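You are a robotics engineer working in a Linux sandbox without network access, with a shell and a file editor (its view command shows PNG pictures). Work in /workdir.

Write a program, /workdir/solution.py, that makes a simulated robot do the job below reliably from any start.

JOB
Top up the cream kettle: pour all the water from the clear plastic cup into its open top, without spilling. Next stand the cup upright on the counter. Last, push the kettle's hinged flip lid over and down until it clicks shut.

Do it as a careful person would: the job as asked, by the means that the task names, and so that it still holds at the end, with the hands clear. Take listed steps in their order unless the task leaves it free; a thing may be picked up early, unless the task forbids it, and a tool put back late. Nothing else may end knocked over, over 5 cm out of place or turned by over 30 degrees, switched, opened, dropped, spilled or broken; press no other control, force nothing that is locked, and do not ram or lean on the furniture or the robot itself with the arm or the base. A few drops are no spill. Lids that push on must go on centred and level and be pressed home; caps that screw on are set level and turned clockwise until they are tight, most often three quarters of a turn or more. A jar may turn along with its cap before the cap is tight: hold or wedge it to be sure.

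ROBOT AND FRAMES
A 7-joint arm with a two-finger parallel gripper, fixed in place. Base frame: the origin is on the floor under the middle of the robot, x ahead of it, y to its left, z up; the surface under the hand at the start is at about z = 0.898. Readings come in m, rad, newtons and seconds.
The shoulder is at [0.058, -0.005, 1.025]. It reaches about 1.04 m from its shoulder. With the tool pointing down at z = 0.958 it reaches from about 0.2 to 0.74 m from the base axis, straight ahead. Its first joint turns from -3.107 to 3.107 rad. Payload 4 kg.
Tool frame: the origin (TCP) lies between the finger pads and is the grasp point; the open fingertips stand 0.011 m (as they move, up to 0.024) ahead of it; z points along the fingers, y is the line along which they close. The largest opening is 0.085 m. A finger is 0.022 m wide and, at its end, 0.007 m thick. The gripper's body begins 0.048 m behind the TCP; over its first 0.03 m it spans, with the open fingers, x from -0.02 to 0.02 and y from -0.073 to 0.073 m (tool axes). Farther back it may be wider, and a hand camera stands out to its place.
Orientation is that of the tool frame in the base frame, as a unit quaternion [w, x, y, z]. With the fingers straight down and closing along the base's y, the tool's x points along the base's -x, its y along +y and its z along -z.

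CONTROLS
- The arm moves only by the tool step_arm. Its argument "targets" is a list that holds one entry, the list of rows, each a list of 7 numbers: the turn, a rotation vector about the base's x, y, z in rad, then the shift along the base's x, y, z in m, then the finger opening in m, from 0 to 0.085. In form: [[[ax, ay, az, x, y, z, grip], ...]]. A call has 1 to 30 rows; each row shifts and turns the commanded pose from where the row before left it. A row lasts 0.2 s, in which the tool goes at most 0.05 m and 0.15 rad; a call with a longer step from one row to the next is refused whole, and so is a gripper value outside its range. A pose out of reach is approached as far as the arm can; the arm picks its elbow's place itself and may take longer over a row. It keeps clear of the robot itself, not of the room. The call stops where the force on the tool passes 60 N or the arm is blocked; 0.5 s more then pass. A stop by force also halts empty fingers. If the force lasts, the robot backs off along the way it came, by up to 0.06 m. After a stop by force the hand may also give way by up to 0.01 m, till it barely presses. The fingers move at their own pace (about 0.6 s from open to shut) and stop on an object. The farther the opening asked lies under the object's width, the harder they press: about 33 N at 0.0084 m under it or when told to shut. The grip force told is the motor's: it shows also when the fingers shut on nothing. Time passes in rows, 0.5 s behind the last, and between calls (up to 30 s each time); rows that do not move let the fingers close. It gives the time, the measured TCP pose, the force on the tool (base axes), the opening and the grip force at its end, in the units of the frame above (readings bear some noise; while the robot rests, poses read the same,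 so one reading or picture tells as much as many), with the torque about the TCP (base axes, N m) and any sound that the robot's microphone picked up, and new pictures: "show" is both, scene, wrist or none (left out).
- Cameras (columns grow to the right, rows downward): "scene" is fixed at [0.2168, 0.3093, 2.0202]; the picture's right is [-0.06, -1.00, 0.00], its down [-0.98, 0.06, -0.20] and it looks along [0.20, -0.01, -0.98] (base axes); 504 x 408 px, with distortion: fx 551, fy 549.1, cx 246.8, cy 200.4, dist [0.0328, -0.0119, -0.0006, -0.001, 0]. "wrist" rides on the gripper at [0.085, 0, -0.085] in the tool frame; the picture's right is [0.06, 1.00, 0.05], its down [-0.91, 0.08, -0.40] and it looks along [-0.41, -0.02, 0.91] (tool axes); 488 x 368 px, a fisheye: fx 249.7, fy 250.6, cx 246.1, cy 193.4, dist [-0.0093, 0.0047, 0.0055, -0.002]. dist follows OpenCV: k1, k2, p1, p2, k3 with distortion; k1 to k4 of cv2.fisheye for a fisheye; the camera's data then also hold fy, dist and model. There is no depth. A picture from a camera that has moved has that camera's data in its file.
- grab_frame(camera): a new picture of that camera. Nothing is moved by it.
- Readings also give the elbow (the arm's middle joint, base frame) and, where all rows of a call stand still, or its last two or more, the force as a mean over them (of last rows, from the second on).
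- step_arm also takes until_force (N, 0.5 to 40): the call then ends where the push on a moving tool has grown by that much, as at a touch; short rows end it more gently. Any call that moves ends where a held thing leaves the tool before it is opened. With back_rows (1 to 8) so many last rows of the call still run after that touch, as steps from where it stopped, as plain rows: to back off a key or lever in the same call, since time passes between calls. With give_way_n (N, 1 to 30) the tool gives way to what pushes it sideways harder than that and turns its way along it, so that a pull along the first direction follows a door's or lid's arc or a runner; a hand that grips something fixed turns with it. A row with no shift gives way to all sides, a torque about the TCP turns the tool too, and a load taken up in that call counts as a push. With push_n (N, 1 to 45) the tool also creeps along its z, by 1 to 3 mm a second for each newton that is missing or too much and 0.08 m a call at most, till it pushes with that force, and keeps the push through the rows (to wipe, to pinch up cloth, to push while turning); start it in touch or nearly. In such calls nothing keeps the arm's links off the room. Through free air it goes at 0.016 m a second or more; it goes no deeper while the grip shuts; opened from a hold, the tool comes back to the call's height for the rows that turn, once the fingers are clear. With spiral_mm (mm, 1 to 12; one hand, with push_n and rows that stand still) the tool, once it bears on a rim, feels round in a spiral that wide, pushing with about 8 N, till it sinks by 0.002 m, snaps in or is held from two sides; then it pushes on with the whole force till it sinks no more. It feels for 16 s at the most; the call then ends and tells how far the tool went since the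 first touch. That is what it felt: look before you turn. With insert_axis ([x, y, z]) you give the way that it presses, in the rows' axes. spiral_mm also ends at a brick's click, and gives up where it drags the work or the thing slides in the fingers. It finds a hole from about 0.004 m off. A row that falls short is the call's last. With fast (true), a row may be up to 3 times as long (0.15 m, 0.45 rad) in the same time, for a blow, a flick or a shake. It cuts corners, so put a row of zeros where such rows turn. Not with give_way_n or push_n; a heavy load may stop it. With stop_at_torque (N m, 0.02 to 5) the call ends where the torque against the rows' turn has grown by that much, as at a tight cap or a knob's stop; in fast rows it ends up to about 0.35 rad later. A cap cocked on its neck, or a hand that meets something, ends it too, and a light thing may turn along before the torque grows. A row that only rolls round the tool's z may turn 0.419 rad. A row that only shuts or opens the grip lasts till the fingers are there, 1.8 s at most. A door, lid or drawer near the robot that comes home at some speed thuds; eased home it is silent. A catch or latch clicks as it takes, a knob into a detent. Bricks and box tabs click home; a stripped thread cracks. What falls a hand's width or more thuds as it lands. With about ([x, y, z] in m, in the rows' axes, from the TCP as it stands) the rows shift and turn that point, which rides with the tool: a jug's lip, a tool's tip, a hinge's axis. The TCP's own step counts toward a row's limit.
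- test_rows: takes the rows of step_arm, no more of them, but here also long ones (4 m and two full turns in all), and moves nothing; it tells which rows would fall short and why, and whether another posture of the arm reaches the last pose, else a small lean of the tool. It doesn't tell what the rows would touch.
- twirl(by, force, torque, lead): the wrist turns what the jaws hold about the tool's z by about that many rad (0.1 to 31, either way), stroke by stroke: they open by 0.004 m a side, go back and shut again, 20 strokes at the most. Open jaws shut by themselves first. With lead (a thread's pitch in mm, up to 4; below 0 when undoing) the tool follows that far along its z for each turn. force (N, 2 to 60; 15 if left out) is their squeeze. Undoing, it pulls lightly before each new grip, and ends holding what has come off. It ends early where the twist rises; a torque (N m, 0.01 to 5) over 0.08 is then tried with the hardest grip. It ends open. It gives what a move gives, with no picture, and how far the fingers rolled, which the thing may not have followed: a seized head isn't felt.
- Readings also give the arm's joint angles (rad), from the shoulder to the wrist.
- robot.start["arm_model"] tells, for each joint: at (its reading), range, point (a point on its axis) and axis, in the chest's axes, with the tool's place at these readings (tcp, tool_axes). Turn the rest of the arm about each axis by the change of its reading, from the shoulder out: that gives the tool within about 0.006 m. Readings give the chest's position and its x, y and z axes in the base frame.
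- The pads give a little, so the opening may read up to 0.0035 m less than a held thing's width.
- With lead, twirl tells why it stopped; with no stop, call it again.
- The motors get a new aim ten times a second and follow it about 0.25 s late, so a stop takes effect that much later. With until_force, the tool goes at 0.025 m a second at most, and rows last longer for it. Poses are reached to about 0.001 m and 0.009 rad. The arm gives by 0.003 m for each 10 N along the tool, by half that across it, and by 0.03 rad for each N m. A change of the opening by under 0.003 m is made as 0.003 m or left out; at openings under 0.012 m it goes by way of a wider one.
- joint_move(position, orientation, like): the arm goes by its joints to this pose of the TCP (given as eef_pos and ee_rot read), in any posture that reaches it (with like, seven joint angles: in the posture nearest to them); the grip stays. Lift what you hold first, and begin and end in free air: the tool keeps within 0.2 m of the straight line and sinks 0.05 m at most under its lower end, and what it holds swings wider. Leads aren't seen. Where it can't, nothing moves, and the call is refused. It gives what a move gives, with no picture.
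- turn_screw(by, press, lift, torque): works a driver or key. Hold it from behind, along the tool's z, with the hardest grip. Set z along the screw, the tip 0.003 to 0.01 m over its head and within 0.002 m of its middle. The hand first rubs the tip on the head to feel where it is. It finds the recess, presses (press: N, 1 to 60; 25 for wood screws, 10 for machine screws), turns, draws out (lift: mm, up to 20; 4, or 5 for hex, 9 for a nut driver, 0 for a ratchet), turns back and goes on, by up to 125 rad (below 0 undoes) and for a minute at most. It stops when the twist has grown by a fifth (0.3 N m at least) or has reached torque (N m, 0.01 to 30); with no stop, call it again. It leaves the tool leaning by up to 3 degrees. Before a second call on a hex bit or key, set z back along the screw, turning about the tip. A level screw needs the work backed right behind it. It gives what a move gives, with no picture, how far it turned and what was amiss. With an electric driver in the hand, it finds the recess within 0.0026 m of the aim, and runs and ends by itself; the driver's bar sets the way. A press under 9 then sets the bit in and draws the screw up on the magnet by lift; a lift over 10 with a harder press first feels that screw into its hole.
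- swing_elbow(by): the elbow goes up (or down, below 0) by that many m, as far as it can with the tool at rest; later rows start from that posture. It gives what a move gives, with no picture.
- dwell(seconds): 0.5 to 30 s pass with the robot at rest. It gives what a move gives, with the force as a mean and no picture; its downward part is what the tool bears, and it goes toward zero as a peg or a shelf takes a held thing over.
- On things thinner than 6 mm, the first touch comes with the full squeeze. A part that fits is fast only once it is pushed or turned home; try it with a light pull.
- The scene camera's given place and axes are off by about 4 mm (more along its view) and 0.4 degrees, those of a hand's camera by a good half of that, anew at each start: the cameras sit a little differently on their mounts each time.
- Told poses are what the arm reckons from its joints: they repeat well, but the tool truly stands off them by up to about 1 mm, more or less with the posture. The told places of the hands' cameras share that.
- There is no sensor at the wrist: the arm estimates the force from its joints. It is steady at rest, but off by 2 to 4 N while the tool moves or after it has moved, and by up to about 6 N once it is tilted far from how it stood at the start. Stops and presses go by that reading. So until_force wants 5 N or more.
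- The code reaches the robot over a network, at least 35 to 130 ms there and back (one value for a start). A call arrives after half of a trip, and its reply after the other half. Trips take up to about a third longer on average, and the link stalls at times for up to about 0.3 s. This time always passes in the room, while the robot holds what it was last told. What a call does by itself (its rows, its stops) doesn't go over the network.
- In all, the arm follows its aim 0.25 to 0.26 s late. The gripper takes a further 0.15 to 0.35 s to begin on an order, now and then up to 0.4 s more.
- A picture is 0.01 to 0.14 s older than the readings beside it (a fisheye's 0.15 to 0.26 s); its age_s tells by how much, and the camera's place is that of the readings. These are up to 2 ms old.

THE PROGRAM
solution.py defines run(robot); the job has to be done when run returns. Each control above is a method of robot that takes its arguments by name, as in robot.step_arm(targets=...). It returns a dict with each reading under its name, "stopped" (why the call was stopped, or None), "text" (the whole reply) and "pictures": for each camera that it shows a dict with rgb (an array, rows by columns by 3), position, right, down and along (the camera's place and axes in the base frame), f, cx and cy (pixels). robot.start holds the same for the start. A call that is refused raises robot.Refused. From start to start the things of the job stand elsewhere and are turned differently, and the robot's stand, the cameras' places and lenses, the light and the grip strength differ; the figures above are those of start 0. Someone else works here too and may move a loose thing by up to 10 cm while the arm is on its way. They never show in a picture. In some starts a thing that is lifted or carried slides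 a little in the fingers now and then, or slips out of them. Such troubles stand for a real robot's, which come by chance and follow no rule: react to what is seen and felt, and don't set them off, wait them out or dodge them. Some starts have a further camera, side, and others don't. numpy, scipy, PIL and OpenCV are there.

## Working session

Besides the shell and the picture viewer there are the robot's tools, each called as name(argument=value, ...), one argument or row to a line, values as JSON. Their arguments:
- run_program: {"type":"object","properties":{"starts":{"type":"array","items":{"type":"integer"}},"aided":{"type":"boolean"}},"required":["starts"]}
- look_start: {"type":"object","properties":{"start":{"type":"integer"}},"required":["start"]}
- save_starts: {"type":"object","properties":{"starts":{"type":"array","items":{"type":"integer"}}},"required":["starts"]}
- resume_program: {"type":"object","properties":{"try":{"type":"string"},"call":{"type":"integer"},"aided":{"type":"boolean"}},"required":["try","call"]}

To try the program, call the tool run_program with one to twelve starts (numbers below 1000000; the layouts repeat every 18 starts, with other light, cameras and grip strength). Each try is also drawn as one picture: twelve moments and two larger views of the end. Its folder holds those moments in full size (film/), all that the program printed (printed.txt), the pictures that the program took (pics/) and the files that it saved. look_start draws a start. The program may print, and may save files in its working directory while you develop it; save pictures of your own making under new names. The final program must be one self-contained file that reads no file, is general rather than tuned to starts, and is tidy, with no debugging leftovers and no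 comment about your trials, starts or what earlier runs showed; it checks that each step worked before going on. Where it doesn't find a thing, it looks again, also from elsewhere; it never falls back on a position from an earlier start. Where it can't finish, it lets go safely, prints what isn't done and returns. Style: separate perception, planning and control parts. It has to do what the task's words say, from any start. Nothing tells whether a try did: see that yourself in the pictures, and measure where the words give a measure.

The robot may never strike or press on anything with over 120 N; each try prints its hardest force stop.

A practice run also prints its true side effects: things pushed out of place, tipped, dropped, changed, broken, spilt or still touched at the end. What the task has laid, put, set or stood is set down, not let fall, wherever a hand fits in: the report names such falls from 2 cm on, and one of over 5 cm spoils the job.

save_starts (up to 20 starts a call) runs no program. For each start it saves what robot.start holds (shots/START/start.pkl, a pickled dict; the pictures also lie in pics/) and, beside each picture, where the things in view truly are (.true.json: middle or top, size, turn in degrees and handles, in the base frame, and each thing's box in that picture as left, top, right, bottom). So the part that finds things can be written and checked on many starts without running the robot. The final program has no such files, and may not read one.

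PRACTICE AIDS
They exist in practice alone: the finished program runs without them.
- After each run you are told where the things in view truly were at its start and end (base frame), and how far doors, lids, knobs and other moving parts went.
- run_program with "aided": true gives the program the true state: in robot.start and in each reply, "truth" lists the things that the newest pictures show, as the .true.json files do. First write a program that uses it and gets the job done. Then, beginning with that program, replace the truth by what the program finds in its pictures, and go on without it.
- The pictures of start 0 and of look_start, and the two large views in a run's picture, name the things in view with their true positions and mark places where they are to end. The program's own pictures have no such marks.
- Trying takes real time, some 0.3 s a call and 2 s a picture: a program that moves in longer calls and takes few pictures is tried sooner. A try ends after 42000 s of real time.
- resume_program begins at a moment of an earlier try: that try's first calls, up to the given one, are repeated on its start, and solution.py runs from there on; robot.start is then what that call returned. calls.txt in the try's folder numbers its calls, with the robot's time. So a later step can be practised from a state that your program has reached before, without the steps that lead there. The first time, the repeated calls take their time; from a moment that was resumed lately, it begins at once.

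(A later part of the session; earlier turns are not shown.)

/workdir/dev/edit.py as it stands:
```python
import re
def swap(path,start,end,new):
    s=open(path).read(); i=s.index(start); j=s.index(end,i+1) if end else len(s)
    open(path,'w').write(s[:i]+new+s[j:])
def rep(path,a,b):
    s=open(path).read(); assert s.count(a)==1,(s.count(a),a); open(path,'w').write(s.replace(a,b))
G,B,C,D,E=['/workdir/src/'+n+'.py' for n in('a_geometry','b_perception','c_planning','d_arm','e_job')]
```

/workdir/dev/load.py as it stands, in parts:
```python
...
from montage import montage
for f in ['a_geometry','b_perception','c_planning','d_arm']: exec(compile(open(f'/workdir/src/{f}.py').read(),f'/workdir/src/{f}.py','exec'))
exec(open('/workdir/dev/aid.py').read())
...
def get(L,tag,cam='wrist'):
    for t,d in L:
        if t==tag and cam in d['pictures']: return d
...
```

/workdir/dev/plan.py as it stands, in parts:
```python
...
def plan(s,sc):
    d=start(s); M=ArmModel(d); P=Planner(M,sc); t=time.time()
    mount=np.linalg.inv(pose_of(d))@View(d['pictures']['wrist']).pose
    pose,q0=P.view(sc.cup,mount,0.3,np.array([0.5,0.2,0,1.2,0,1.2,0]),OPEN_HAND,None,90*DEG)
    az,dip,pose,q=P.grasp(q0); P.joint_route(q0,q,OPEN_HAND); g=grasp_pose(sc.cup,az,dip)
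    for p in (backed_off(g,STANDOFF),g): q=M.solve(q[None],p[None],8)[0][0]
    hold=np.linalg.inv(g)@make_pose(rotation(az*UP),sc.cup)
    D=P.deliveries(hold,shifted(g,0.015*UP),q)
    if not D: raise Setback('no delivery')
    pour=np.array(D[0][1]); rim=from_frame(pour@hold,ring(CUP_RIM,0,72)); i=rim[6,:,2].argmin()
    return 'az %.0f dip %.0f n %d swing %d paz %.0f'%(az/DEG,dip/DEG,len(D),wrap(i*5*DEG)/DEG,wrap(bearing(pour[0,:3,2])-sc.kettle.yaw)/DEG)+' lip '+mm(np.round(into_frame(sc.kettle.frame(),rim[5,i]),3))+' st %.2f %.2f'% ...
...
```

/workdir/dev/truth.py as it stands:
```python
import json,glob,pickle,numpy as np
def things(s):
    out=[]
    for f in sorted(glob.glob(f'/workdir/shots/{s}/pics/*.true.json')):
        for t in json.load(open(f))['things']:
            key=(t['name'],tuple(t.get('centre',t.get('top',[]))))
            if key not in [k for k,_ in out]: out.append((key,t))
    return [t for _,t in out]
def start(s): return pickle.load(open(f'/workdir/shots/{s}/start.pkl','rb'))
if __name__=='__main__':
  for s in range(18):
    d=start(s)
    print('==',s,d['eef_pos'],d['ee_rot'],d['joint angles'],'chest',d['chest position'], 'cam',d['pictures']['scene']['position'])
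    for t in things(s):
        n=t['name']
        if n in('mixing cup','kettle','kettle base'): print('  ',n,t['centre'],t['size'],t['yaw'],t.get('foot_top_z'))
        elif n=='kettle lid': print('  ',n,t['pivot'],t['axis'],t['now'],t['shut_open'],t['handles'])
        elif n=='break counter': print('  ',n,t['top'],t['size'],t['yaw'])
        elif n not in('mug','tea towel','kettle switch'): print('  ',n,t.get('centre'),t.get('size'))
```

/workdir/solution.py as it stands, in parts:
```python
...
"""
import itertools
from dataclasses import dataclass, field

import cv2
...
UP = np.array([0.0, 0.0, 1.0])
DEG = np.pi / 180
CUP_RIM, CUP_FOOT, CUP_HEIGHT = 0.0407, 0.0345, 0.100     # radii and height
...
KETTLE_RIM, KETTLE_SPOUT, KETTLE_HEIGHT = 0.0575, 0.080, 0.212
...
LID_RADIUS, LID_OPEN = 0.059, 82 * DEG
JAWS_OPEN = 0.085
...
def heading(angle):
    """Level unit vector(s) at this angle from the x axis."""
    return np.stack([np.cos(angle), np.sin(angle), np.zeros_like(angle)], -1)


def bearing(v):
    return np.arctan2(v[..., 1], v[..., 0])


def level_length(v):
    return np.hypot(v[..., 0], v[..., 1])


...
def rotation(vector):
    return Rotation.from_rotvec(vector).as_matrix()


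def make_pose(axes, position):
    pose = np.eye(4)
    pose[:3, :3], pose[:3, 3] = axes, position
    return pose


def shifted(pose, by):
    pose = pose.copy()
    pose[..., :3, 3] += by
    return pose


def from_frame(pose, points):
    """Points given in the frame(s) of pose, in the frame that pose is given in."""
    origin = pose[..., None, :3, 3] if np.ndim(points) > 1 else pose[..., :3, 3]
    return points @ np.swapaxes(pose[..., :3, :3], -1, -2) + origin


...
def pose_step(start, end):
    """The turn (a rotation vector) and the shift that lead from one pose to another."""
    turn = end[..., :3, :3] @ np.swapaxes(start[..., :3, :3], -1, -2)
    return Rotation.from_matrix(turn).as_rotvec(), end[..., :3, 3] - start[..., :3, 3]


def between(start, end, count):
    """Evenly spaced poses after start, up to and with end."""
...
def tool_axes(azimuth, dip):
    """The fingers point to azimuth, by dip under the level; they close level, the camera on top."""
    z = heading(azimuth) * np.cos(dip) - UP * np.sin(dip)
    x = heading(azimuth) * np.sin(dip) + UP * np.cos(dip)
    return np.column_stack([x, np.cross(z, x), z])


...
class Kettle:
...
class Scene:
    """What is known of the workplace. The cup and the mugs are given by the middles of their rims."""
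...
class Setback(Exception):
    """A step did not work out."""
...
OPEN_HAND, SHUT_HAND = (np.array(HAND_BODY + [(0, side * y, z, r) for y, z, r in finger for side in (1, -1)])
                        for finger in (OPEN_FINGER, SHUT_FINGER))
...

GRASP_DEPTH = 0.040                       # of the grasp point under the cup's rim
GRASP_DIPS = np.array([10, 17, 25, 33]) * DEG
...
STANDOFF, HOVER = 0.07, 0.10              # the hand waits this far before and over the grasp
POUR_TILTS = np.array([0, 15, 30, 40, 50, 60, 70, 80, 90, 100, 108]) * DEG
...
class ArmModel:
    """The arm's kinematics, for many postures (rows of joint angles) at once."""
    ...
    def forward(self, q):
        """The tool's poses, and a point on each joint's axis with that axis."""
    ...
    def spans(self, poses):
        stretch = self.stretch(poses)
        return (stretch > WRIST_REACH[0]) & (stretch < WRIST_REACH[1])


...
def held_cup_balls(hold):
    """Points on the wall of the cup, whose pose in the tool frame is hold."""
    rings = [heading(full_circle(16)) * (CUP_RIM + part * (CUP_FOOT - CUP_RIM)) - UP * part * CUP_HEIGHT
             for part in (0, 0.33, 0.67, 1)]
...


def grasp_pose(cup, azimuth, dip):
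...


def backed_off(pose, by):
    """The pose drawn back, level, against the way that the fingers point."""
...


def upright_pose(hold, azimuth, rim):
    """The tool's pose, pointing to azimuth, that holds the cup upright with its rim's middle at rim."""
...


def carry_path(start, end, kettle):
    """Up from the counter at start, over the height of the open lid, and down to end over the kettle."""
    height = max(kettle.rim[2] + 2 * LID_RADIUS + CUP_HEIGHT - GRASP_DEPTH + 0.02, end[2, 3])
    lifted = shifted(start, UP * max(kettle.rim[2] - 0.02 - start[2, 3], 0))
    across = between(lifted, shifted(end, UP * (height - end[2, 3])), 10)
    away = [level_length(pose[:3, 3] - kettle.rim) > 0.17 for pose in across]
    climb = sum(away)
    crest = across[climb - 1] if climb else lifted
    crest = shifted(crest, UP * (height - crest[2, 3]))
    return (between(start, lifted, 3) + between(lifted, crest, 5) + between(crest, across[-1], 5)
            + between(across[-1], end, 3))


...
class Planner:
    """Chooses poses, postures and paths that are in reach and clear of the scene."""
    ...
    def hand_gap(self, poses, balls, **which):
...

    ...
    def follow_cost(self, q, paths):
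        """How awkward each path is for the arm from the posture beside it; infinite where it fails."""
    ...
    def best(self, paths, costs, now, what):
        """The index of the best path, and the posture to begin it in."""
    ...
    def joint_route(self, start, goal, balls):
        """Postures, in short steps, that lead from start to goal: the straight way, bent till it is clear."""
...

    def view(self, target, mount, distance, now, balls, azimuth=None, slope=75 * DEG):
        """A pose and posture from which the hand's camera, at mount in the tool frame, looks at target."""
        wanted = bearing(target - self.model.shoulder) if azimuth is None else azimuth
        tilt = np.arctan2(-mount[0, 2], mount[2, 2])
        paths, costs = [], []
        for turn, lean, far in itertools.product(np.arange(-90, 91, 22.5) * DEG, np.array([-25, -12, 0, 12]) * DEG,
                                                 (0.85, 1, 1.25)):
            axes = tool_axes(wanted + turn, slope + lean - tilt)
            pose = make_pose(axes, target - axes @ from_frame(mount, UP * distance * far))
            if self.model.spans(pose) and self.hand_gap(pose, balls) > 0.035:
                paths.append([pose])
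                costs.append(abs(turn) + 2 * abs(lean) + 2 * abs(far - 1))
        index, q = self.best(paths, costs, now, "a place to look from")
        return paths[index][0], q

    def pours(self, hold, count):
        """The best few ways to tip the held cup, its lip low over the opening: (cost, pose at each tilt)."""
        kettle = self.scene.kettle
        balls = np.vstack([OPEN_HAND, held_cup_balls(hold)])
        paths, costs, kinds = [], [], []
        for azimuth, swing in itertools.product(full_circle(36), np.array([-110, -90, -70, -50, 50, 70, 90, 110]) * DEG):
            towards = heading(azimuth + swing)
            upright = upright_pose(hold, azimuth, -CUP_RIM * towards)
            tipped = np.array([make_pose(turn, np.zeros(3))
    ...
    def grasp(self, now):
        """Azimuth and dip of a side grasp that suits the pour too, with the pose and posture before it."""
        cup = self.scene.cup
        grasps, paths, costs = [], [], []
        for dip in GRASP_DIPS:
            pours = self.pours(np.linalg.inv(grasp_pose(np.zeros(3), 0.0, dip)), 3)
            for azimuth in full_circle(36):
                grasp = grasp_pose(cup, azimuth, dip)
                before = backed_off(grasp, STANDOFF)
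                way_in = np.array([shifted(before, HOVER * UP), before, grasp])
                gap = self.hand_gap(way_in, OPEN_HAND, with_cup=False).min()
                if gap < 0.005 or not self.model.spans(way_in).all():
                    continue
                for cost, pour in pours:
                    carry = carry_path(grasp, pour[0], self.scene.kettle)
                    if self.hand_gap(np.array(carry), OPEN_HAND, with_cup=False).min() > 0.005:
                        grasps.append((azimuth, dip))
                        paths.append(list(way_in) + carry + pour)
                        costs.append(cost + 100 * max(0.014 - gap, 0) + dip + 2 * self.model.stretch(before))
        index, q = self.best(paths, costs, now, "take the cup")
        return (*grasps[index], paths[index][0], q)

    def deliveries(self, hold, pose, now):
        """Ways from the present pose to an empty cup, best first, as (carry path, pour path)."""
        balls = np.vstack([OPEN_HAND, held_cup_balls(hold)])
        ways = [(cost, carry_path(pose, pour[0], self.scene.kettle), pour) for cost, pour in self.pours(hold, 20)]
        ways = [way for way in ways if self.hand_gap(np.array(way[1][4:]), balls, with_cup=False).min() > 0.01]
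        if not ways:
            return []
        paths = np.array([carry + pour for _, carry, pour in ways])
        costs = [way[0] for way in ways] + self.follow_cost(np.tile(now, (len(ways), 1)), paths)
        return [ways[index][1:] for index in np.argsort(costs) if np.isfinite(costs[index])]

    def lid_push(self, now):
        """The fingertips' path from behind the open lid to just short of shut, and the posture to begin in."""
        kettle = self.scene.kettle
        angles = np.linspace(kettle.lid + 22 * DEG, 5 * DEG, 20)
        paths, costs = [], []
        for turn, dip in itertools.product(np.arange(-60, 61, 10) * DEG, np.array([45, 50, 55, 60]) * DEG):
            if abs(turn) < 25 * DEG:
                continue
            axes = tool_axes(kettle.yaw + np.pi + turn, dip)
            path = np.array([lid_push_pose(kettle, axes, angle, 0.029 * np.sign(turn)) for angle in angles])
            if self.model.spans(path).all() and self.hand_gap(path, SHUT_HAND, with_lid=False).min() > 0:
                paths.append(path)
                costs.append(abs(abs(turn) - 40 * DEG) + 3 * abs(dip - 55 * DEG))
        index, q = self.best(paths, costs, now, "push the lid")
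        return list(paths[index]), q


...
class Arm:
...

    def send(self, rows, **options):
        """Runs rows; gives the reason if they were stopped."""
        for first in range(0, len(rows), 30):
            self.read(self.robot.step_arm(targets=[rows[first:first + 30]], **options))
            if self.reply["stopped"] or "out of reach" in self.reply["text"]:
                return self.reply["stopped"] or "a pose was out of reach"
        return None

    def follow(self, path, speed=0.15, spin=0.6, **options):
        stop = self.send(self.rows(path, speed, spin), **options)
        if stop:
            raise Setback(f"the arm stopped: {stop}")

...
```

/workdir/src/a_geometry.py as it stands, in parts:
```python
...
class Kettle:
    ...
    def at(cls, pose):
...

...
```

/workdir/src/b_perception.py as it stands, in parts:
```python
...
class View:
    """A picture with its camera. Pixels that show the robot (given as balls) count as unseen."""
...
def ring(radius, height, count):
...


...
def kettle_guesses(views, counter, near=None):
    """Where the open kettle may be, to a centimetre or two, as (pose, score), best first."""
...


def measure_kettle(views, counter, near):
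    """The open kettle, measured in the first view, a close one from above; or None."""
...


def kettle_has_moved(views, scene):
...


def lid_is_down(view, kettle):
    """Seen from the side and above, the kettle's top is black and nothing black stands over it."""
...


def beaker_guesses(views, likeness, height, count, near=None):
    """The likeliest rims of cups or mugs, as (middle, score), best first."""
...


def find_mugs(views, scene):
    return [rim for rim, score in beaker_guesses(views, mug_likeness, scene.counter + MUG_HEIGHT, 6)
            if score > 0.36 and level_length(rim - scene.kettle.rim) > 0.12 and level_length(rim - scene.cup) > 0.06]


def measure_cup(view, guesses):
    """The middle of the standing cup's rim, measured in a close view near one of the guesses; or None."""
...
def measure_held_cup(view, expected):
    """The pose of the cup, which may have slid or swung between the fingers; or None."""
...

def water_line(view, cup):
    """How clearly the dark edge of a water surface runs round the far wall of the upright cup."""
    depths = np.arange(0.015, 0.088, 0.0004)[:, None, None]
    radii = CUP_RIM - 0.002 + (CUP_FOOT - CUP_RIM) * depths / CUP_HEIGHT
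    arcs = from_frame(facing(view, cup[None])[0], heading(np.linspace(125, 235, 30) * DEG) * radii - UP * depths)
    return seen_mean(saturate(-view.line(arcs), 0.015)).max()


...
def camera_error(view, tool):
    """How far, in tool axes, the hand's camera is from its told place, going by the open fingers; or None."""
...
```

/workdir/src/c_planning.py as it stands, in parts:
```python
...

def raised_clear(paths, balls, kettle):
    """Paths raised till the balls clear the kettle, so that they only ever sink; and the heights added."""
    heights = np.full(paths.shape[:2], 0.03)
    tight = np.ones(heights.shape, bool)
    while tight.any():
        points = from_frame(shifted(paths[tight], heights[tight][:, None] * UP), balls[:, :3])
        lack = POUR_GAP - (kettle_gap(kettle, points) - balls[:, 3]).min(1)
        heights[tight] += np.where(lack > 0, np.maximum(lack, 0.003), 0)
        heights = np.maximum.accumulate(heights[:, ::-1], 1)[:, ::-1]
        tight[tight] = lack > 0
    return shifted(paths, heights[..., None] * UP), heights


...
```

```bash
cd /workdir && cat > src/d_arm.py <<'EOF'


# ======================================================================================
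# Control
# ======================================================================================

NOMINAL_COUNTER = 0.898      # the search begins at this height; the true one is measured
CUP_GRIP = 0.068             # the opening asked for to hold the cup
LATCH_FORCE = 45
ATTEMPTS = 6


class Arm:
    """Moves the robot through poses, keeps its latest readings and a trail to go back along."""

    def __init__(self, robot):
        self.robot = robot
        self.opening = JAWS_OPEN
        self.trail = []
        self.sounds = ""
        self.read(robot.start)

    def read(self, reply):
        w, x, y, z = reply["ee_rot"]
        self.reply = reply
        self.pose = make_pose(Rotation.from_quat([x, y, z, w]).as_matrix(), reply["eef_pos"])
        self.joints = np.array(reply["joint angles"])
        self.force = np.array(reply["wrist_force"])
        self.width = reply["grip_width"]
        self.sounds += str(reply.get("heard", ""))

    def rows(self, path, speed, spin):
        """Rows that lead through the path at these speeds (m/s and rad/s) at most."""
        rows = []
        for start, end in zip([self.pose, *path], path):
            turn, shift = pose_step(start, end)
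            count = int(max(np.linalg.norm(shift) / speed, np.linalg.norm(turn) / spin) / 0.2) + 1
            rows += [[*(turn / count).tolist(), *(shift / count).tolist(), self.opening]] * count
        return rows

    def move(self, path, speed=0.12, spin=0.5, **options):
        """Goes along the path; gives the reason if it was stopped."""
        rows = self.rows(path, speed, spin)
        for first in range(0, len(rows), 30):
            self.read(self.robot.step_arm(targets=[rows[first:first + 30]], **options))
            if self.reply["stopped"] or "out of reach" in self.reply["text"]:
                return self.reply["stopped"] or "a pose was out of reach"
        return None

    def follow(self, path, **how):
        stop = self.move(path, **how)
        if stop:
            raise Setback(f"the arm stopped: {stop}")

    def progress(self, path):
        """The index of the path's pose that the tool is nearest to."""
        turn, shift = pose_step(self.pose, np.array(path))
        return int(np.argmin(np.linalg.norm(shift, axis=1) + 0.1 * np.linalg.norm(turn, axis=1)))

    def advance(self, path, **how):
        """Follows the path and adds the poses left behind to the trail."""
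        way = [self.pose, *path]
        try:
            self.follow(path, **how)
        finally:
            self.trail += way[:max(self.progress(way), 1)]

    def retrace(self, mark=0):
        """Goes back to where the trail was mark poses long."""
        way = [*self.trail[mark:], self.pose]
        try:
            self.follow(way[-2::-1])
        finally:
            del self.trail[mark + self.progress(way):]

    def can_follow(self, path):
        reply = self.robot.test_rows(targets=[self.rows(path, np.inf, np.inf)])
        return "row" not in str(reply.get("would fall short", ""))

    def grip(self, opening):
        self.opening = opening
        self.read(self.robot.step_arm(targets=[[[0.0] * 6 + [opening]] * 2]))

    def take_posture(self, pose, joints):
        x, y, z, w = Rotation.from_matrix(pose[:3, :3]).as_quat().tolist()
        self.read(self.robot.joint_move(position=pose[:3, 3].tolist(), orientation=[w, x, y, z], like=joints.tolist()))
        if self.reply["stopped"]:
            raise Setback(f"the arm stopped: {self.reply['stopped']}")

    def rest(self, seconds):
        self.read(self.robot.dwell(seconds=seconds))


class Cameras:
    """Takes pictures as views. The hand's camera is calibrated on the open fingers."""

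    def __init__(self, robot, arm, model):
        self.robot, self.arm, self.model = robot, arm, model
        self.fixed = [name for name in robot.start["pictures"] if name != "wrist"]
        self.mount = np.linalg.inv(arm.pose) @ View(robot.start["pictures"]["wrist"]).pose
        self.errors = []

    def picture(self, name):
        return self.robot.grab_frame(camera=name)["pictures"][name]

    def hand(self, balls=()):
        picture = self.picture("wrist")
        if self.arm.width > JAWS_OPEN - 0.001 and len(self.errors) < 7:
            error = camera_error(View(picture), self.arm.pose)
            self.errors += [] if error is None else [error]
        error = np.median(self.errors, 0) if self.errors else np.zeros(3)
        return View(picture, balls, self.arm.pose[:3, :3] @ error)

    def all(self, hand=OPEN_HAND):
        """Views from every camera, the hand's first, with the robot masked out."""
        balls = self.model.balls(self.arm.joints, self.arm.pose, hand)
        return [self.hand(balls)] + [View(self.picture(name), balls) for name in self.fixed]
EOF
cat > src/e_job.py <<'EOF'


class Job:
    """The steps of the job, each with its check; a step that fails is backed out of and done anew."""

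    def __init__(self, robot):
        self.troubles = (Setback, robot.Refused)
        self.arm, self.model = Arm(robot), ArmModel(robot.start)
        self.cameras = Cameras(robot, self.arm, self.model)
        self.scene = Scene(NOMINAL_COUNTER)
        self.planner = Planner(self.model, self.scene)
        self.hold = None                  # the held cup's pose in the tool frame
        self.poured = self.cup_stands = self.lid_touched = self.lid_clicked = self.lid_shut = False

    def work(self):
        for _ in range(ATTEMPTS):
            if self.attempt(self.remaining_steps):
                return
        if not self.attempt(self.withdraw):
            self.attempt(self.withdraw)

    def attempt(self, step):
        try:
            step()
        except self.troubles as trouble:
            print(f"Setback: {trouble}")
            return False
        return True

    def remaining_steps(self):
        self.withdraw()
        if not self.poured:
            self.survey()
            self.take_cup()
            self.pour()
            self.put_cup_down()
        if not self.cup_stands:
            self.check_cup_stands()
        self.shut_lid()

    def withdraw(self):
        """Takes the hand out into free air, empty."""
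        if self.hold is not None:
            self.put_cup_down()
        self.arm.retrace()

    def left_undone(self):
        return [step for done, step in ((self.poured, "pouring the water into the kettle"),
                                        (self.cup_stands, "standing the emptied cup on the counter"),
                                        (self.lid_shut, "clicking the lid shut")) if not done]

    # ---- Looking ----

    def travel(self, joints, hand=OPEN_HAND):
        for posture in self.planner.joint_route(self.arm.joints, joints, hand):
            self.arm.take_posture(self.model.forward(posture[None])[0][0], posture)

    def look_at(self, target, distance, slope, azimuth=None):
        self.travel(self.planner.view(target, self.cameras.mount, distance, slope, azimuth))
        return self.cameras.all()

    def outlooks(self, views):
        """The views at hand, then new ones from over various parts of the counter."""
        yield views
        for angle in np.array([15, -25, 55, -60]) * DEG:
            try:
                views = self.look_at(0.48 * heading(angle) + self.scene.counter * UP, 0.52, 75 * DEG)
            except self.troubles:
                continue
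            yield views

    def survey(self):
        arm = self.arm
        arm.grip(JAWS_OPEN)
        views = self.cameras.all()
        if self.scene.kettle is None:
            arm.move([shifted(arm.pose, UP * max(self.scene.counter + 0.28 - arm.pose[2, 3], 0))])
        self.locate_cup(self.locate_kettle(views) + views)

    def inspect_kettle(self):
        """Measures the kettle from close above; gives the views, or None if it isn't there."""
        scene = self.scene
        views = self.look_at(scene.kettle.rim, 0.27, 75 * DEG, scene.kettle.yaw + 90 * DEG)
        kettle = measure_kettle(views, scene.counter, scene.kettle.rim)
        if kettle is None:
            return None
        scene.kettle, scene.counter = kettle, kettle.rim[2] - KETTLE_HEIGHT
        return views

    def locate_kettle(self, first_views):
        for views in self.outlooks(first_views):
            for pose, _ in kettle_guesses(views, self.scene.counter)[:1]:
                self.scene.kettle = Kettle.at(pose)
                with suppress(*self.troubles):
                    close = self.inspect_kettle()
                    if close:
                        return close
        raise Setback("no open kettle is to be seen")

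    def locate_cup(self, first_views):
        scene = self.scene
        height = scene.counter + CUP_HEIGHT
        for views in self.outlooks(first_views):
            for guess in cup_guesses(views, scene):
                scene.cup = guess
                with suppress(*self.troubles):
                    close = self.look_at(guess, 0.3, 90 * DEG)
                    cup = measure_cup(close[0], [rim for rim, _ in beaker_guesses(close, cup_likeness, height, 3, guess)])
                    if cup is not None:
                        scene.cup = cup
                        scene.mugs = find_mugs(close + views, scene)
                        return
        raise Setback("no upright clear cup is to be seen")

    # ---- The cup ----

    def track_cup(self):
        cup = measure_cup(self.cameras.hand(), [self.scene.cup])
        if cup is None:
            raise Setback("the cup isn't where it was")
        self.scene.cup = cup
        return cup

    def take_cup(self):
        """Comes down before the cup and goes in round it, aiming anew at each stop; grips and lifts it."""
        arm = self.arm
        azimuth, dip, joints = self.planner.grasp(arm.joints)
        self.travel(joints)
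        for height in (HOVER / 2, 0):
            grasp = grasp_pose(self.track_cup(), azimuth, dip)
            arm.advance([shifted(backed_off(grasp, STANDOFF), height * UP)], until_force=10)
        for start, end in ((STANDOFF, STANDOFF / 2), (STANDOFF / 2, 0)):
            grasp = grasp_pose(self.track_cup(), azimuth, dip)
            arm.advance([backed_off(grasp, start), backed_off(grasp, end)], speed=0.04)
        if np.linalg.norm(pose_step(arm.pose, grasp_pose(self.track_cup(), azimuth, dip))[1]) > 0.006:
            raise Setback("the cup isn't in the middle between the fingers")
        arm.trail = []
        self.hold = np.linalg.inv(arm.pose) @ make_pose(rotation(azimuth * UP), self.scene.cup)
        arm.grip(CUP_GRIP)
        arm.follow([shifted(arm.pose, 0.015 * UP)], speed=0.04)
        self.check_hold()

    def grips_cup(self):
        return self.arm.opening == CUP_GRIP and self.arm.width > CUP_GRIP + 0.002

    def check_hold(self):
        """Measures how the cup sits in the fingers; gives the view."""
        if not self.grips_cup():
            raise Setback("the cup isn't between the fingers")
        for _ in range(2):
            view = self.cameras.hand()
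            cup = measure_held_cup(view, self.arm.pose @ self.hold)
            if cup is not None:
                self.hold = np.linalg.inv(self.arm.pose) @ cup
                return view
        raise Setback("the cup can't be made out between the fingers")

    def has_slid(self, planned, limit):
        self.check_hold()
        rim = ring(CUP_RIM, 0, 8)
        return np.linalg.norm(from_frame(self.hold, rim) - from_frame(planned, rim), axis=1).max() > limit

    def plan_delivery(self):
        for climb, approach, tipping in self.planner.deliveries(self.hold, self.arm.pose, self.arm.joints):
            if self.arm.can_follow(climb + approach + tipping):
                return climb, approach, tipping
        raise Setback("there is no clear way to pour")

    def bring_to_kettle(self):
        """Carries the cup over the opening and begins to tip it; gives the rest of the tipping."""
        arm = self.arm
        dry = np.count_nonzero(POUR_TILTS < 35 * DEG)
        arm.follow([lifted(arm.pose, self.scene.kettle)])
        self.check_hold()
        for _ in range(4):
            planned = self.hold
            climb, approach, tipping = self.plan_delivery()
            arm.advance(climb)
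            if kettle_has_moved(self.cameras.all(), self.scene):
                raise Setback("the kettle isn't where it was")
            if self.has_slid(planned, 0.005):
                continue
            arm.advance(approach)
            upright = len(arm.trail)
            arm.advance(tipping[1:dry], spin=0.3)
            if not self.has_slid(planned, 0.006):
                return tipping[dry:], upright
            arm.retrace(upright)
        raise Setback("the cup keeps sliding in the fingers")

    def pour(self):
        tipping, upright = self.bring_to_kettle()
        self.arm.advance(tipping, spin=0.15)
        self.arm.rest(3)
        self.arm.retrace(upright)
        self.arm.rest(1)
        view = self.check_hold()
        if shows_water(view, self.arm.pose @ self.hold):
            raise Setback("water is left in the cup")
        self.poured = True

    def put_cup_down(self):
        """Stands the cup where it was taken from, lets go and backs off."""
        arm = self.arm
        arm.retrace()
        azimuth = bearing(arm.pose[:3, 2])
        for height in (0.05, 0.012):
            with suppress(Setback):
                self.check_hold()
            if self.grips_cup():
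                standing = upright_pose(self.hold, azimuth, self.scene.cup)
                arm.follow([shifted(standing, height * UP)], speed=0.08)
        if self.grips_cup():
            self.touch_down(standing)
        arm.grip(JAWS_OPEN)
        self.hold = None
        away = backed_off(arm.pose, STANDOFF)
        arm.trail = [shifted(away, HOVER * UP), away]
        arm.follow([away], speed=0.05)
        arm.retrace()

    def touch_down(self, standing):
        """Lowers the cup till the counter bears it."""
        arm = self.arm
        free = arm.force[2]
        for _ in range(4):
            stop = arm.move([shifted(standing, -0.012 * UP)], speed=0.008, until_force=5)
            if not self.grips_cup() or arm.force[2] - free > 6 or (stop and arm.pose[2, 3] < standing[2, 3]):
                return
        raise Setback("the cup doesn't meet the counter")

    def check_cup_stands(self):
        if measure_cup(self.cameras.hand(), [self.scene.cup]) is None:
            self.locate_cup(self.cameras.all())
        self.cup_stands = True

    # ---- The lid ----

    def shut_lid(self):
        """Pushes the lid over with the shut fingertips, presses it home and looks at it."""
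        arm = self.arm
        if not self.lid_touched and not self.inspect_kettle():
            self.locate_kettle(self.cameras.all())
        path, joints = self.planner.lid_push(arm.joints)
        arm.grip(0.0)
        self.travel(joints, SHUT_HAND)
        self.lid_touched, arm.sounds = True, ""
        arm.advance(path, speed=0.04)
        self.press_lid()
        arm.trail = [shifted(arm.pose, 0.13 * UP)]
        arm.retrace()
        kettle = self.scene.kettle
        if not lid_is_down(self.look_at(kettle.rim, 0.27, 48 * DEG, kettle.yaw + 90 * DEG)[0], kettle):
            self.lid_touched = self.lid_clicked = False
            raise Setback("the lid isn't down")
        if not self.lid_clicked:
            raise Setback("the lid is down, but no click was heard")
        self.lid_shut = True

    def press_lid(self):
        """Presses in small steps till the latch has clicked and the lid bears on its seat."""
        arm = self.arm
        free = arm.force[2]
        for _ in range(14):
            stop = arm.nudge(-0.003 * UP)
            self.lid_clicked |= "click" in arm.sounds
            if stop or arm.force[2] - free > (10 if self.lid_clicked else LATCH_FORCE):
                return


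def run(robot):
    job = Job(robot)
    job.work()
    undone = job.left_undone()
    print("Not done: " + "; ".join(undone) if undone else "Done: water poured, cup stood on the counter, lid shut.")
EOF
cat > dev/e.py <<'EOF'
from edit import *
rep(G,'import itertools\n','import itertools\nfrom contextlib import suppress\n')
rep(D,'''    def move(self, path, speed=0.12, spin=0.5, **options):
        """Goes along the path; gives the reason if it was stopped."""
        rows = self.rows(path, speed, spin)
''','''    def send(self, rows, **options):
        """Runs the rows; gives the reason if they were stopped."""
''')
rep(D,'''    def follow(self''','''    def nudge(self, shift):
        """Shifts the commanded pose, so that the push on a thing in the way builds up."""
        return self.send([[0.0, 0.0, 0.0, *shift.tolist(), self.opening]])

    def move(self, path, speed=0.12, spin=0.5, **options):
        return self.send(self.rows(path, speed, spin), **options)

    def follow(self''')
rep(B,'def water_line(view, cup):\n    """How clearly the dark','def shows_water(view, cup):\n    """Whether the dark')
rep(B,'0.015)).max()\n','0.015)).max() > 0.45\n')
rep(B,'def find_mugs','''def cup_guesses(views, scene):
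    """Where the cup may stand, best first."""
    return [rim for rim, score in beaker_guesses(views, cup_likeness, scene.counter + CUP_HEIGHT, 4)
            if score > 0.25 and level_length(rim - scene.kettle.rim) > 0.11][:3]


def find_mugs''')
swap(C,'def carry_path','def raised_clear','''def lifted(pose, kettle):
    """The pose raised so far that the cup is over the mugs."""
    return shifted(pose, UP * max(kettle.rim[2] - 0.02 - pose[2, 3], 0))


def carry_path(start, end, kettle):
    """The climb from start to over the height of the open lid, and the way from there to end over the kettle."""
    height = max(kettle.rim[2] + 2 * LID_RADIUS + CUP_HEIGHT - GRASP_DEPTH + 0.03, end[2, 3])
    across = between(start, shifted(end, UP * (height - end[2, 3])), 10)
    clear = [start] + [pose for pose in across if level_length(pose[:3, 3] - kettle.rim) > 0.17]
    crest = shifted(clear[-1], UP * (height - clear[-1][2, 3]))
    return between(start, crest, 5), between(crest, across[-1], 5) + between(across[-1], end, 3)


''')
rep(C,'''                    carry = carry_path(grasp, pour[0], self.scene.kettle)
''','''                    lift = between(grasp, lifted(grasp, kettle), 3)
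                    carry = sum(carry_path(lift[-1], pour[0], kettle), lift)
''')
rep(C,'''        cup = self.scene.cup
        grasps''','''        cup, kettle = self.scene.cup, self.scene.kettle
        grasps''')
rep(C,'return (*grasps[index], paths[index][0], q)','return (*grasps[index], q)')
rep(C,'with the pose and posture before it','with the posture to begin it in')
swap(C,'    def deliveries','    def lid_push(self','''    def deliveries(self, hold, pose, now):
        """Ways from the present pose to an empty cup, best first, as (climb, approach, tipping)."""
        balls = np.vstack([OPEN_HAND, held_cup_balls(hold)])
        pours = self.pours(hold, 24)
        if not pours:
            return []
        ways = [(*carry_path(pose, tipping[0], self.scene.kettle), tipping) for _, tipping in pours]
        paths = np.array([sum(way, []) for way in ways])
        costs = [cost for cost, _ in pours] + self.follow_cost(np.tile(now, (len(ways), 1)), paths)
        costs[self.hand_gap(paths, balls, with_cup=False).min(1) < 0.008] = np.inf
        return [ways[index] for index in np.argsort(costs) if np.isfinite(costs[index])]

''')
swap(C,'    def view(self','    def pours(self','''    def view(self, target, mount, distance, slope, azimuth):
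        """A posture in which the hand's camera, at mount in the tool frame, looks at target."""
        outward = bearing(target - self.model.shoulder)
        tilt = np.arctan2(-mount[0, 2], mount[2, 2])
        paths, costs = [], []
        for turn, lean, far in itertools.product(np.arange(-90, 91, 22.5) * DEG, np.array([-25, -12, 0, 12]) * DEG,
                                                 (0.85, 1, 1.25)):
            axes = tool_axes((outward if azimuth is None else azimuth) + turn, slope + lean - tilt)
            pose = make_pose(axes, target - axes @ from_frame(mount, UP * distance * far))
            if self.model.spans(pose) and self.hand_gap(pose, OPEN_HAND) > 0.035:
                paths.append([pose])
                costs.append(abs(turn) + 2 * abs(lean) + 2 * abs(far - 1))
        return self.best(paths, costs, VIEWING_POSTURE, "a place to look from")[1]

''')
rep(C,'GRASP_DEPTH = 0.040 ','VIEWING_POSTURE = np.array([0.5, 0.2, 0.0, 1.2, 0.0, 1.2, 0.0])\nGRASP_DEPTH = 0.040 ')
EOF
cd dev && python3 e.py && sed -i "s/'d_arm'\]/'d_arm','e_job']/" load.py && sed -i 's/pose,q0=P.view(sc.cup,mount,0.3,.*/q0=P.view(sc.cup,mount,0.3,90*DEG,None)/; s/az,dip,pose,q=P.grasp/az,dip,q=P.grasp/; s/for p in (backed_off(g,STANDOFF),g)/for p in (backed_off(g,STANDOFF),g,lifted(g,sc.kettle))/; s/shifted(g,0.015\*UP),q)/lifted(g,sc.kettle),q)/; s/D\[0\]\[1\]/D[0][2]/' plan.py
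cat > spy.py <<'EOF'


import pickle,sys,traceback
class Spy:
    def __init__(s,r): s.r=r; s.start={k:v for k,v in r.start.items() if k!='truth'}; s.Refused=r.Refused; s.log=[('start',r.start)]; s.n=0; s.lines=[]; s.job=None; s.seen={}
    def __getattr__(s,n):
        def call(**k):
            f=sys._getframe(1); names=[]
            while f:
                if isinstance(f.f_locals.get('self'),Job): names.append(f.f_code.co_name)
                f=f.f_back
            names=[a for a in names if a not in('look_at','travel','check_hold','track_cup','has_slid')]; tag=names[0] if names else ''
            try: d=getattr(s.r,n)(**k)
            except s.Refused as e: s.note('REFUSED',tag,n,e); raise
            s.n+=1
            std=('stopped','text','time_s','eef_pos','ee_rot','wrist_force','torque','grip_width','gripper_force','joint angles','elbow','chest position','chest axes','truth','pictures',"joints allow a turn about the tool's z of")
            if n!='grab_frame': s.note(s.n,tag,n[:5],d.get('time_s'),d.get('eef_pos'),'f',d.get('wrist_force'),'g',d.get('grip_width'),d.get('gripper_force'),'q',np.round(d.get('joint angles',[]),2).tolist(),d['stopped'] or '',{a:b for a,b in d.items() if a not in std} or '')
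            if d.get('pictures'):
                j=s.job; a=j.arm
                if 'wrist' in d['pictures']: s.seen[tag]=s.seen.get(tag,-1)+1
                tag+=str(s.seen[tag])
                s.log.append((tag,dict(d,pose=a.pose,q=a.joints,width=a.width,hold=j.hold,cup=j.scene.cup,kettle=j.scene.kettle and (j.scene.kettle.rim,j.scene.kettle.yaw),mugs=j.scene.mugs,n=s.n,errors=list(j.cameras.errors))))
                if 'wrist' in d['pictures']: s.note(s.n,'  PIC',tag,'hold',None if j.hold is None else np.round(j.hold[:3,3]*1000,1).tolist(),'cup',None if j.scene.cup is None else np.round(j.scene.cup,4).tolist(),[(t['centre'],t['tilt']) for t in d.get('truth',[]) if t['name']=='mixing cup'])
            return {k:v for k,v in d.items() if k!='truth'}
        return call
    def note(s,*a): s.lines.append(' '.join(map(str,a)).replace(', ',','))
    def save(s): pickle.dump(s.log,open('log.pkl','wb')); open('trace.txt','w').write('\n'.join(s.lines)+'\n')
def run(robot):
    spy=Spy(robot)
    try:
        job=spy.job=Job(spy); job.work(); print('undone',job.left_undone())
    finally: spy.save()
EOF
cat > build.sh <<'EOF'
cd /workdir; cat src/[a-e]_*.py > solution.py; [ "$1" = spy ] && cat dev/spy.py >> solution.py; python3 -m py_compile solution.py; python3 -m pyflakes solution.py 2>/dev/null; wc -l solution.py
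EOF
sh build.sh spy; grep -n -A8 " lid1" ../runs/005_start0/trace.txt | head -20
```

```text
1264 solution.py
63:   cup lid1 [([0.317, 0.203, 0.948], 0)] [2.9]
64:  71 lid1 step_ 116.8 [0.4639, 0.4908, 1.1518] f [0.0, -1.4, -0.1] g 0.0 27.3 q [0.76, 0.36, -0.12, 1.26, -0.04, 0.92, 0.15]  
65:  72 lid1 step_ 118.0 [0.4638, 0.4905, 1.1473] f [0.6, -0.2, 3.5] g 0.0 26.4 q [0.75, 0.35, -0.12, 1.28, -0.04, 0.89, 0.15]  
66:  73 lid1 step_ 119.2 [0.4638, 0.4906, 1.1439] f [-0.4, 0.5, 10.6] g 0.0 23.1 q [0.75, 0.35, -0.13, 1.31, -0.04, 0.86, 0.15]  {'heard': 'click'}
67:  74 lid1 step_ 120.8 [0.4635, 0.4896, 1.2535] f [-0.5, 0.9, -1.4] g 0.0 27.2 q [0.77, 0.39, -0.12, 0.88, -0.03, 1.26, 0.12]  
68-   cup end [([0.317, 0.203, 0.948], 0)] [-0.0]
69-  76 end joint 123.5 [0.2975, 0.5301, 1.3535] f [0.8, 0.1, -1.5] g 0.0 26.6 q [1.0, 0.26, -0.39, 0.83, 0.34, 1.36, -0.44]  
70-  77 end joint 125.8 [0.2686, 0.4356, 1.1408] f [-0.1, -0.7, -1.8] g 0.0 26.1 q [0.79, 0.4, -0.96, 1.33, 0.8, 1.58, -0.79]  
71-  78 end joint 128.9 [0.3832, 0.4535, 1.2255] f [-0.4, 0.6, -2.6] g 0.0 26.5 q [0.8, 0.41, -0.92, 1.34, 1.26, 1.56, -1.59]  
72-   cup shut [([0.317, 0.203, 0.948], 0)] [-0.0]
```

run_program(
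  starts=[4,15,6,7],
  aided=true,
)

```text
start 4: the program ran to its end; ended at 182 s after 123 calls; force stops 0; side effects: mixing cup is still touched; picture: runs/006_start4/film.png
truly, at the start (base frame, m): mixing cup middle [0.339, 0.234, 0.95], turned -107.0 degrees; kettle middle [0.588, 0.326, 1.014], turned -95.0 degrees; break counter top [0.52, -0.233, 0.9], turned -96.0 degrees; kettle lid middle [0.587, 0.304, 1.173], turned to 81.8 degrees (shut 0.0, open 82.0); mug middle [0.404, 0.058, 0.948], turned -71.0 degrees; mug middle [0.35, -0.123, 0.948], turned -127.0 degrees; mug middle [0.466, -0.312, 0.948], turned -112.0 degrees; kettle switch middle [0.49, 0.31, 0.938], turned to 0.0 degrees (shut 0.0, open 14.0); tea towel middle [0.673, -0.107, 0.903], its own corners [[0.605, -0.023, 0.901], [0.604, -0.03, 0.903], [0.608, -0.029, 0.904], [0.612, -0.027, 0.907]], 27% lying open
truly, at the end (base frame, m): mixing cup middle [0.339, 0.234, 0.95], turned -107.0 degrees; kettle middle [0.588, 0.326, 1.014], turned -95.0 degrees; break counter top [0.52, -0.233, 0.9], turned -96.0 degrees; kettle lid middle [0.587, 0.304, 1.173], turned to 81.8 degrees (shut 0.0, open 82.0); kettle switch middle [0.49, 0.31, 0.938], turned to 0.0 degrees (shut 0.0, open 14.0); mug middle [0.404, 0.058, 0.948], turned -71.0 degrees; kettle base middle [0.592, 0.362, 0.912], turned -94.0 degrees; mug middle [0.35, -0.123, 0.948], turned -127.0 degrees
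truly, parts that move: kettle lid turns from 0 (shut) to 82 (open) degrees: 81.8 at the start, 81.8 to 81.8 on the way, 81.8 at the end; kettle switch turns from 0 (shut) to 14 (open) degrees: 0 at the start, 0 to 0 on the way, 0 at the end; spare glove drawer slides from 0 (shut) to 376 (open) mm: 0 at the start, 0 to 0 on the way, 0 at the end
Setback: the cup doesn't meet the counter
Setback: the cup doesn't meet the counter
Setback: the cup doesn't meet the counter
Setback: the cup doesn't meet the counter
Setback: the cup doesn't meet the counter
Setback: the cup doesn't meet the counter
Setback: the cup doesn't meet the counter
Setback: the cup doesn't meet the counter
undone ['standing the emptied cup on the counter', 'clicking the lid shut']

start 15: the program ran to its end; ended at 174 s after 109 calls; force stops 0; side effects: none; picture: runs/006_start15/film.png
truly, at the start (base frame, m): mixing cup middle [0.118, 0.527, 0.942], turned 104.0 degrees; kettle middle [0.295, 0.63, 1.006], turned -57.0 degrees; break counter top [0.641, 0.173, 0.892], turned -52.0 degrees; kettle lid middle [0.308, 0.612, 1.164], turned to 82.0 degrees (shut 0.0, open 82.0); mug middle [0.468, 0.209, 0.939], turned -12.0 degrees; mug middle [0.608, 0.206, 0.939], turned -99.0 degrees; mug middle [0.433, 0.4, 0.939], turned -50.0 degrees; tea towel middle [0.813, 0.181, 0.895], its own corners [[0.705, 0.185, 0.893], [0.709, 0.18, 0.895], [0.711, 0.183, 0.896], [0.712, 0.188, 0.898]], 27% lying open; tea towel middle [0.664, 0.37, 0.895], its own corners [[0.557, 0.383, 0.893], [0.56, 0.377, 0.895], [0.563, 0.38, 0.896], [0.564, 0.385, 0.898]], 27% lying open
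truly, at the end (base frame, m): mixing cup middle [0.12, 0.526, 0.942], turned 104.0 degrees; kettle middle [0.295, 0.63, 1.006], turned -57.0 degrees; kettle lid middle [0.28, 0.653, 1.107], turned to -0.0 degrees (shut 0.0, open 82.0); kettle switch middle [0.228, 0.557, 0.93], turned to 0.0 degrees (shut 0.0, open 14.0); kettle base middle [0.28, 0.658, 0.903], turned -55.0 degrees; mug middle [0.433, 0.4, 0.939], turned -50.0 degrees
truly, parts that move: kettle lid turns from 0 (shut) to 82 (open) degrees: 82 at the start, -0 to 82 on the way, -0 at the end; kettle switch turns from 0 (shut) to 14 (open) degrees: 0 at the start, 0 to 0 on the way, 0 at the end
Setback: the cup doesn't meet the counter
Setback: the cup doesn't meet the counter
Setback: the cup doesn't meet the counter
undone []

start 6: the program ran to its end; ended at 185 s after 107 calls; force stops 0; side effects: none; picture: runs/006_start6/film.png
truly, at the start (base frame, m): mixing cup middle [0.358, 0.238, 0.947], turned 2.0 degrees; kettle middle [0.601, 0.314, 1.01], turned -93.0 degrees; break counter top [0.533, -0.262, 0.897], turned -96.0 degrees; kettle lid middle [0.6, 0.292, 1.169], turned to 82.0 degrees (shut 0.0, open 82.0); mug middle [0.447, -0.074, 0.944], turned -122.0 degrees; mug middle [0.345, -0.236, 0.944], turned -97.0 degrees; kettle switch middle [0.503, 0.295, 0.934], turned to 0.0 degrees (shut 0.0, open 14.0); tea towel middle [0.688, -0.139, 0.899], its own corners [[0.621, -0.054, 0.897], [0.62, -0.06, 0.899], [0.624, -0.06, 0.901], [0.628, -0.058, 0.903]], 27% lying open
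truly, at the end (base frame, m): mixing cup middle [0.359, 0.238, 0.947], turned 2.0 degrees; kettle middle [0.601, 0.314, 1.01], turned -93.0 degrees; break counter top [0.533, -0.262, 0.897], turned -96.0 degrees; kettle lid middle [0.603, 0.342, 1.111], turned to -0.0 degrees (shut 0.0, open 82.0); kettle switch middle [0.503, 0.295, 0.934], turned to 0.0 degrees (shut 0.0, open 14.0); kettle base middle [0.604, 0.351, 0.908], turned -87.0 degrees
truly, parts that move: kettle lid turns from 0 (shut) to 82 (open) degrees: 82 at the start, -0 to 82 on the way, -0 at the end; kettle switch turns from 0 (shut) to 14 (open) degrees: 0 at the start, 0 to 0 on the way, 0 at the end; spare glove drawer slides from 0 (shut) to 376 (open) mm: 0 at the start, 0 to 0 on the way, 0 at the end
Setback: the cup doesn't meet the counter
Setback: the cup doesn't meet the counter
undone []

start 7: the program ran to its end; ended at 184 s after 125 calls; force stops 0; side effects: mixing cup is still touched; picture: runs/006_start7/film.png
truly, at the start (base frame, m): mixing cup middle [0.347, 0.172, 0.954], turned -18.0 degrees; kettle middle [0.56, 0.372, 1.017], turned -100.0 degrees; break counter top [0.579, -0.197, 0.904], turned -88.0 degrees; kettle lid middle [0.556, 0.35, 1.176], turned to 82.0 degrees (shut 0.0, open 82.0); mug middle [0.467, 0.006, 0.951], turned -135.0 degrees; mug middle [0.444, -0.152, 0.951], turned -133.0 degrees; kettle switch middle [0.46, 0.366, 0.942], turned to 0.0 degrees (shut 0.0, open 14.0); tea towel middle [0.713, -0.051, 0.906], its own corners [[0.634, 0.022, 0.904], [0.634, 0.016, 0.906], [0.638, 0.017, 0.908], [0.642, 0.02, 0.91]], 27% lying open; mug middle [0.49, -0.378, 0.951], turned -47.0 degrees
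truly, at the end (base frame, m): mixing cup middle [0.348, 0.172, 0.954], turned -22.0 degrees; kettle middle [0.56, 0.372, 1.017], turned -100.0 degrees; break counter top [0.579, -0.197, 0.904], turned -88.0 degrees; kettle lid middle [0.556, 0.351, 1.176], turned to 81.9 degrees (shut 0.0, open 82.0); mug middle [0.467, 0.006, 0.951], turned -135.0 degrees; kettle switch middle [0.46, 0.366, 0.942], turned to 0.0 degrees (shut 0.0, open 14.0); kettle base middle [0.565, 0.405, 0.915], turned -84.0 degrees; mug middle [0.444, -0.152, 0.951], turned -133.0 degrees; tea towel middle [0.713, -0.051, 0.906], its own corners [[0.634, 0.022, 0.904], [0.634, 0.016, 0.906], [0.638, 0.017, 0.908], [0.642, 0.02, 0.91]], 27% lying open
truly, parts that move: kettle lid turns from 0 (shut) to 82 (open) degrees: 82 at the start, 81.9 to 82 on the way, 81.9 at the end; kettle switch turns from 0 (shut) to 14 (open) degrees: 0 at the start, 0 to 0 on the way, 0 at the end; spare glove drawer slides from 0 (shut) to 376 (open) mm: 0 at the start, 0 to 0 on the way, 0 at the end
Setback: the cup doesn't meet the counter
Setback: the cup doesn't meet the counter
Setback: the cup doesn't meet the counter
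Setback: the cup doesn't meet the counter
Setback: the cup doesn't meet the counter
Setback: the cup doesn't meet the counter
Setback: the cup doesn't meet the counter
Setback: the cup doesn't meet the counter
undone ['standing the emptied cup on the counter', 'clicking the lid shut']
```

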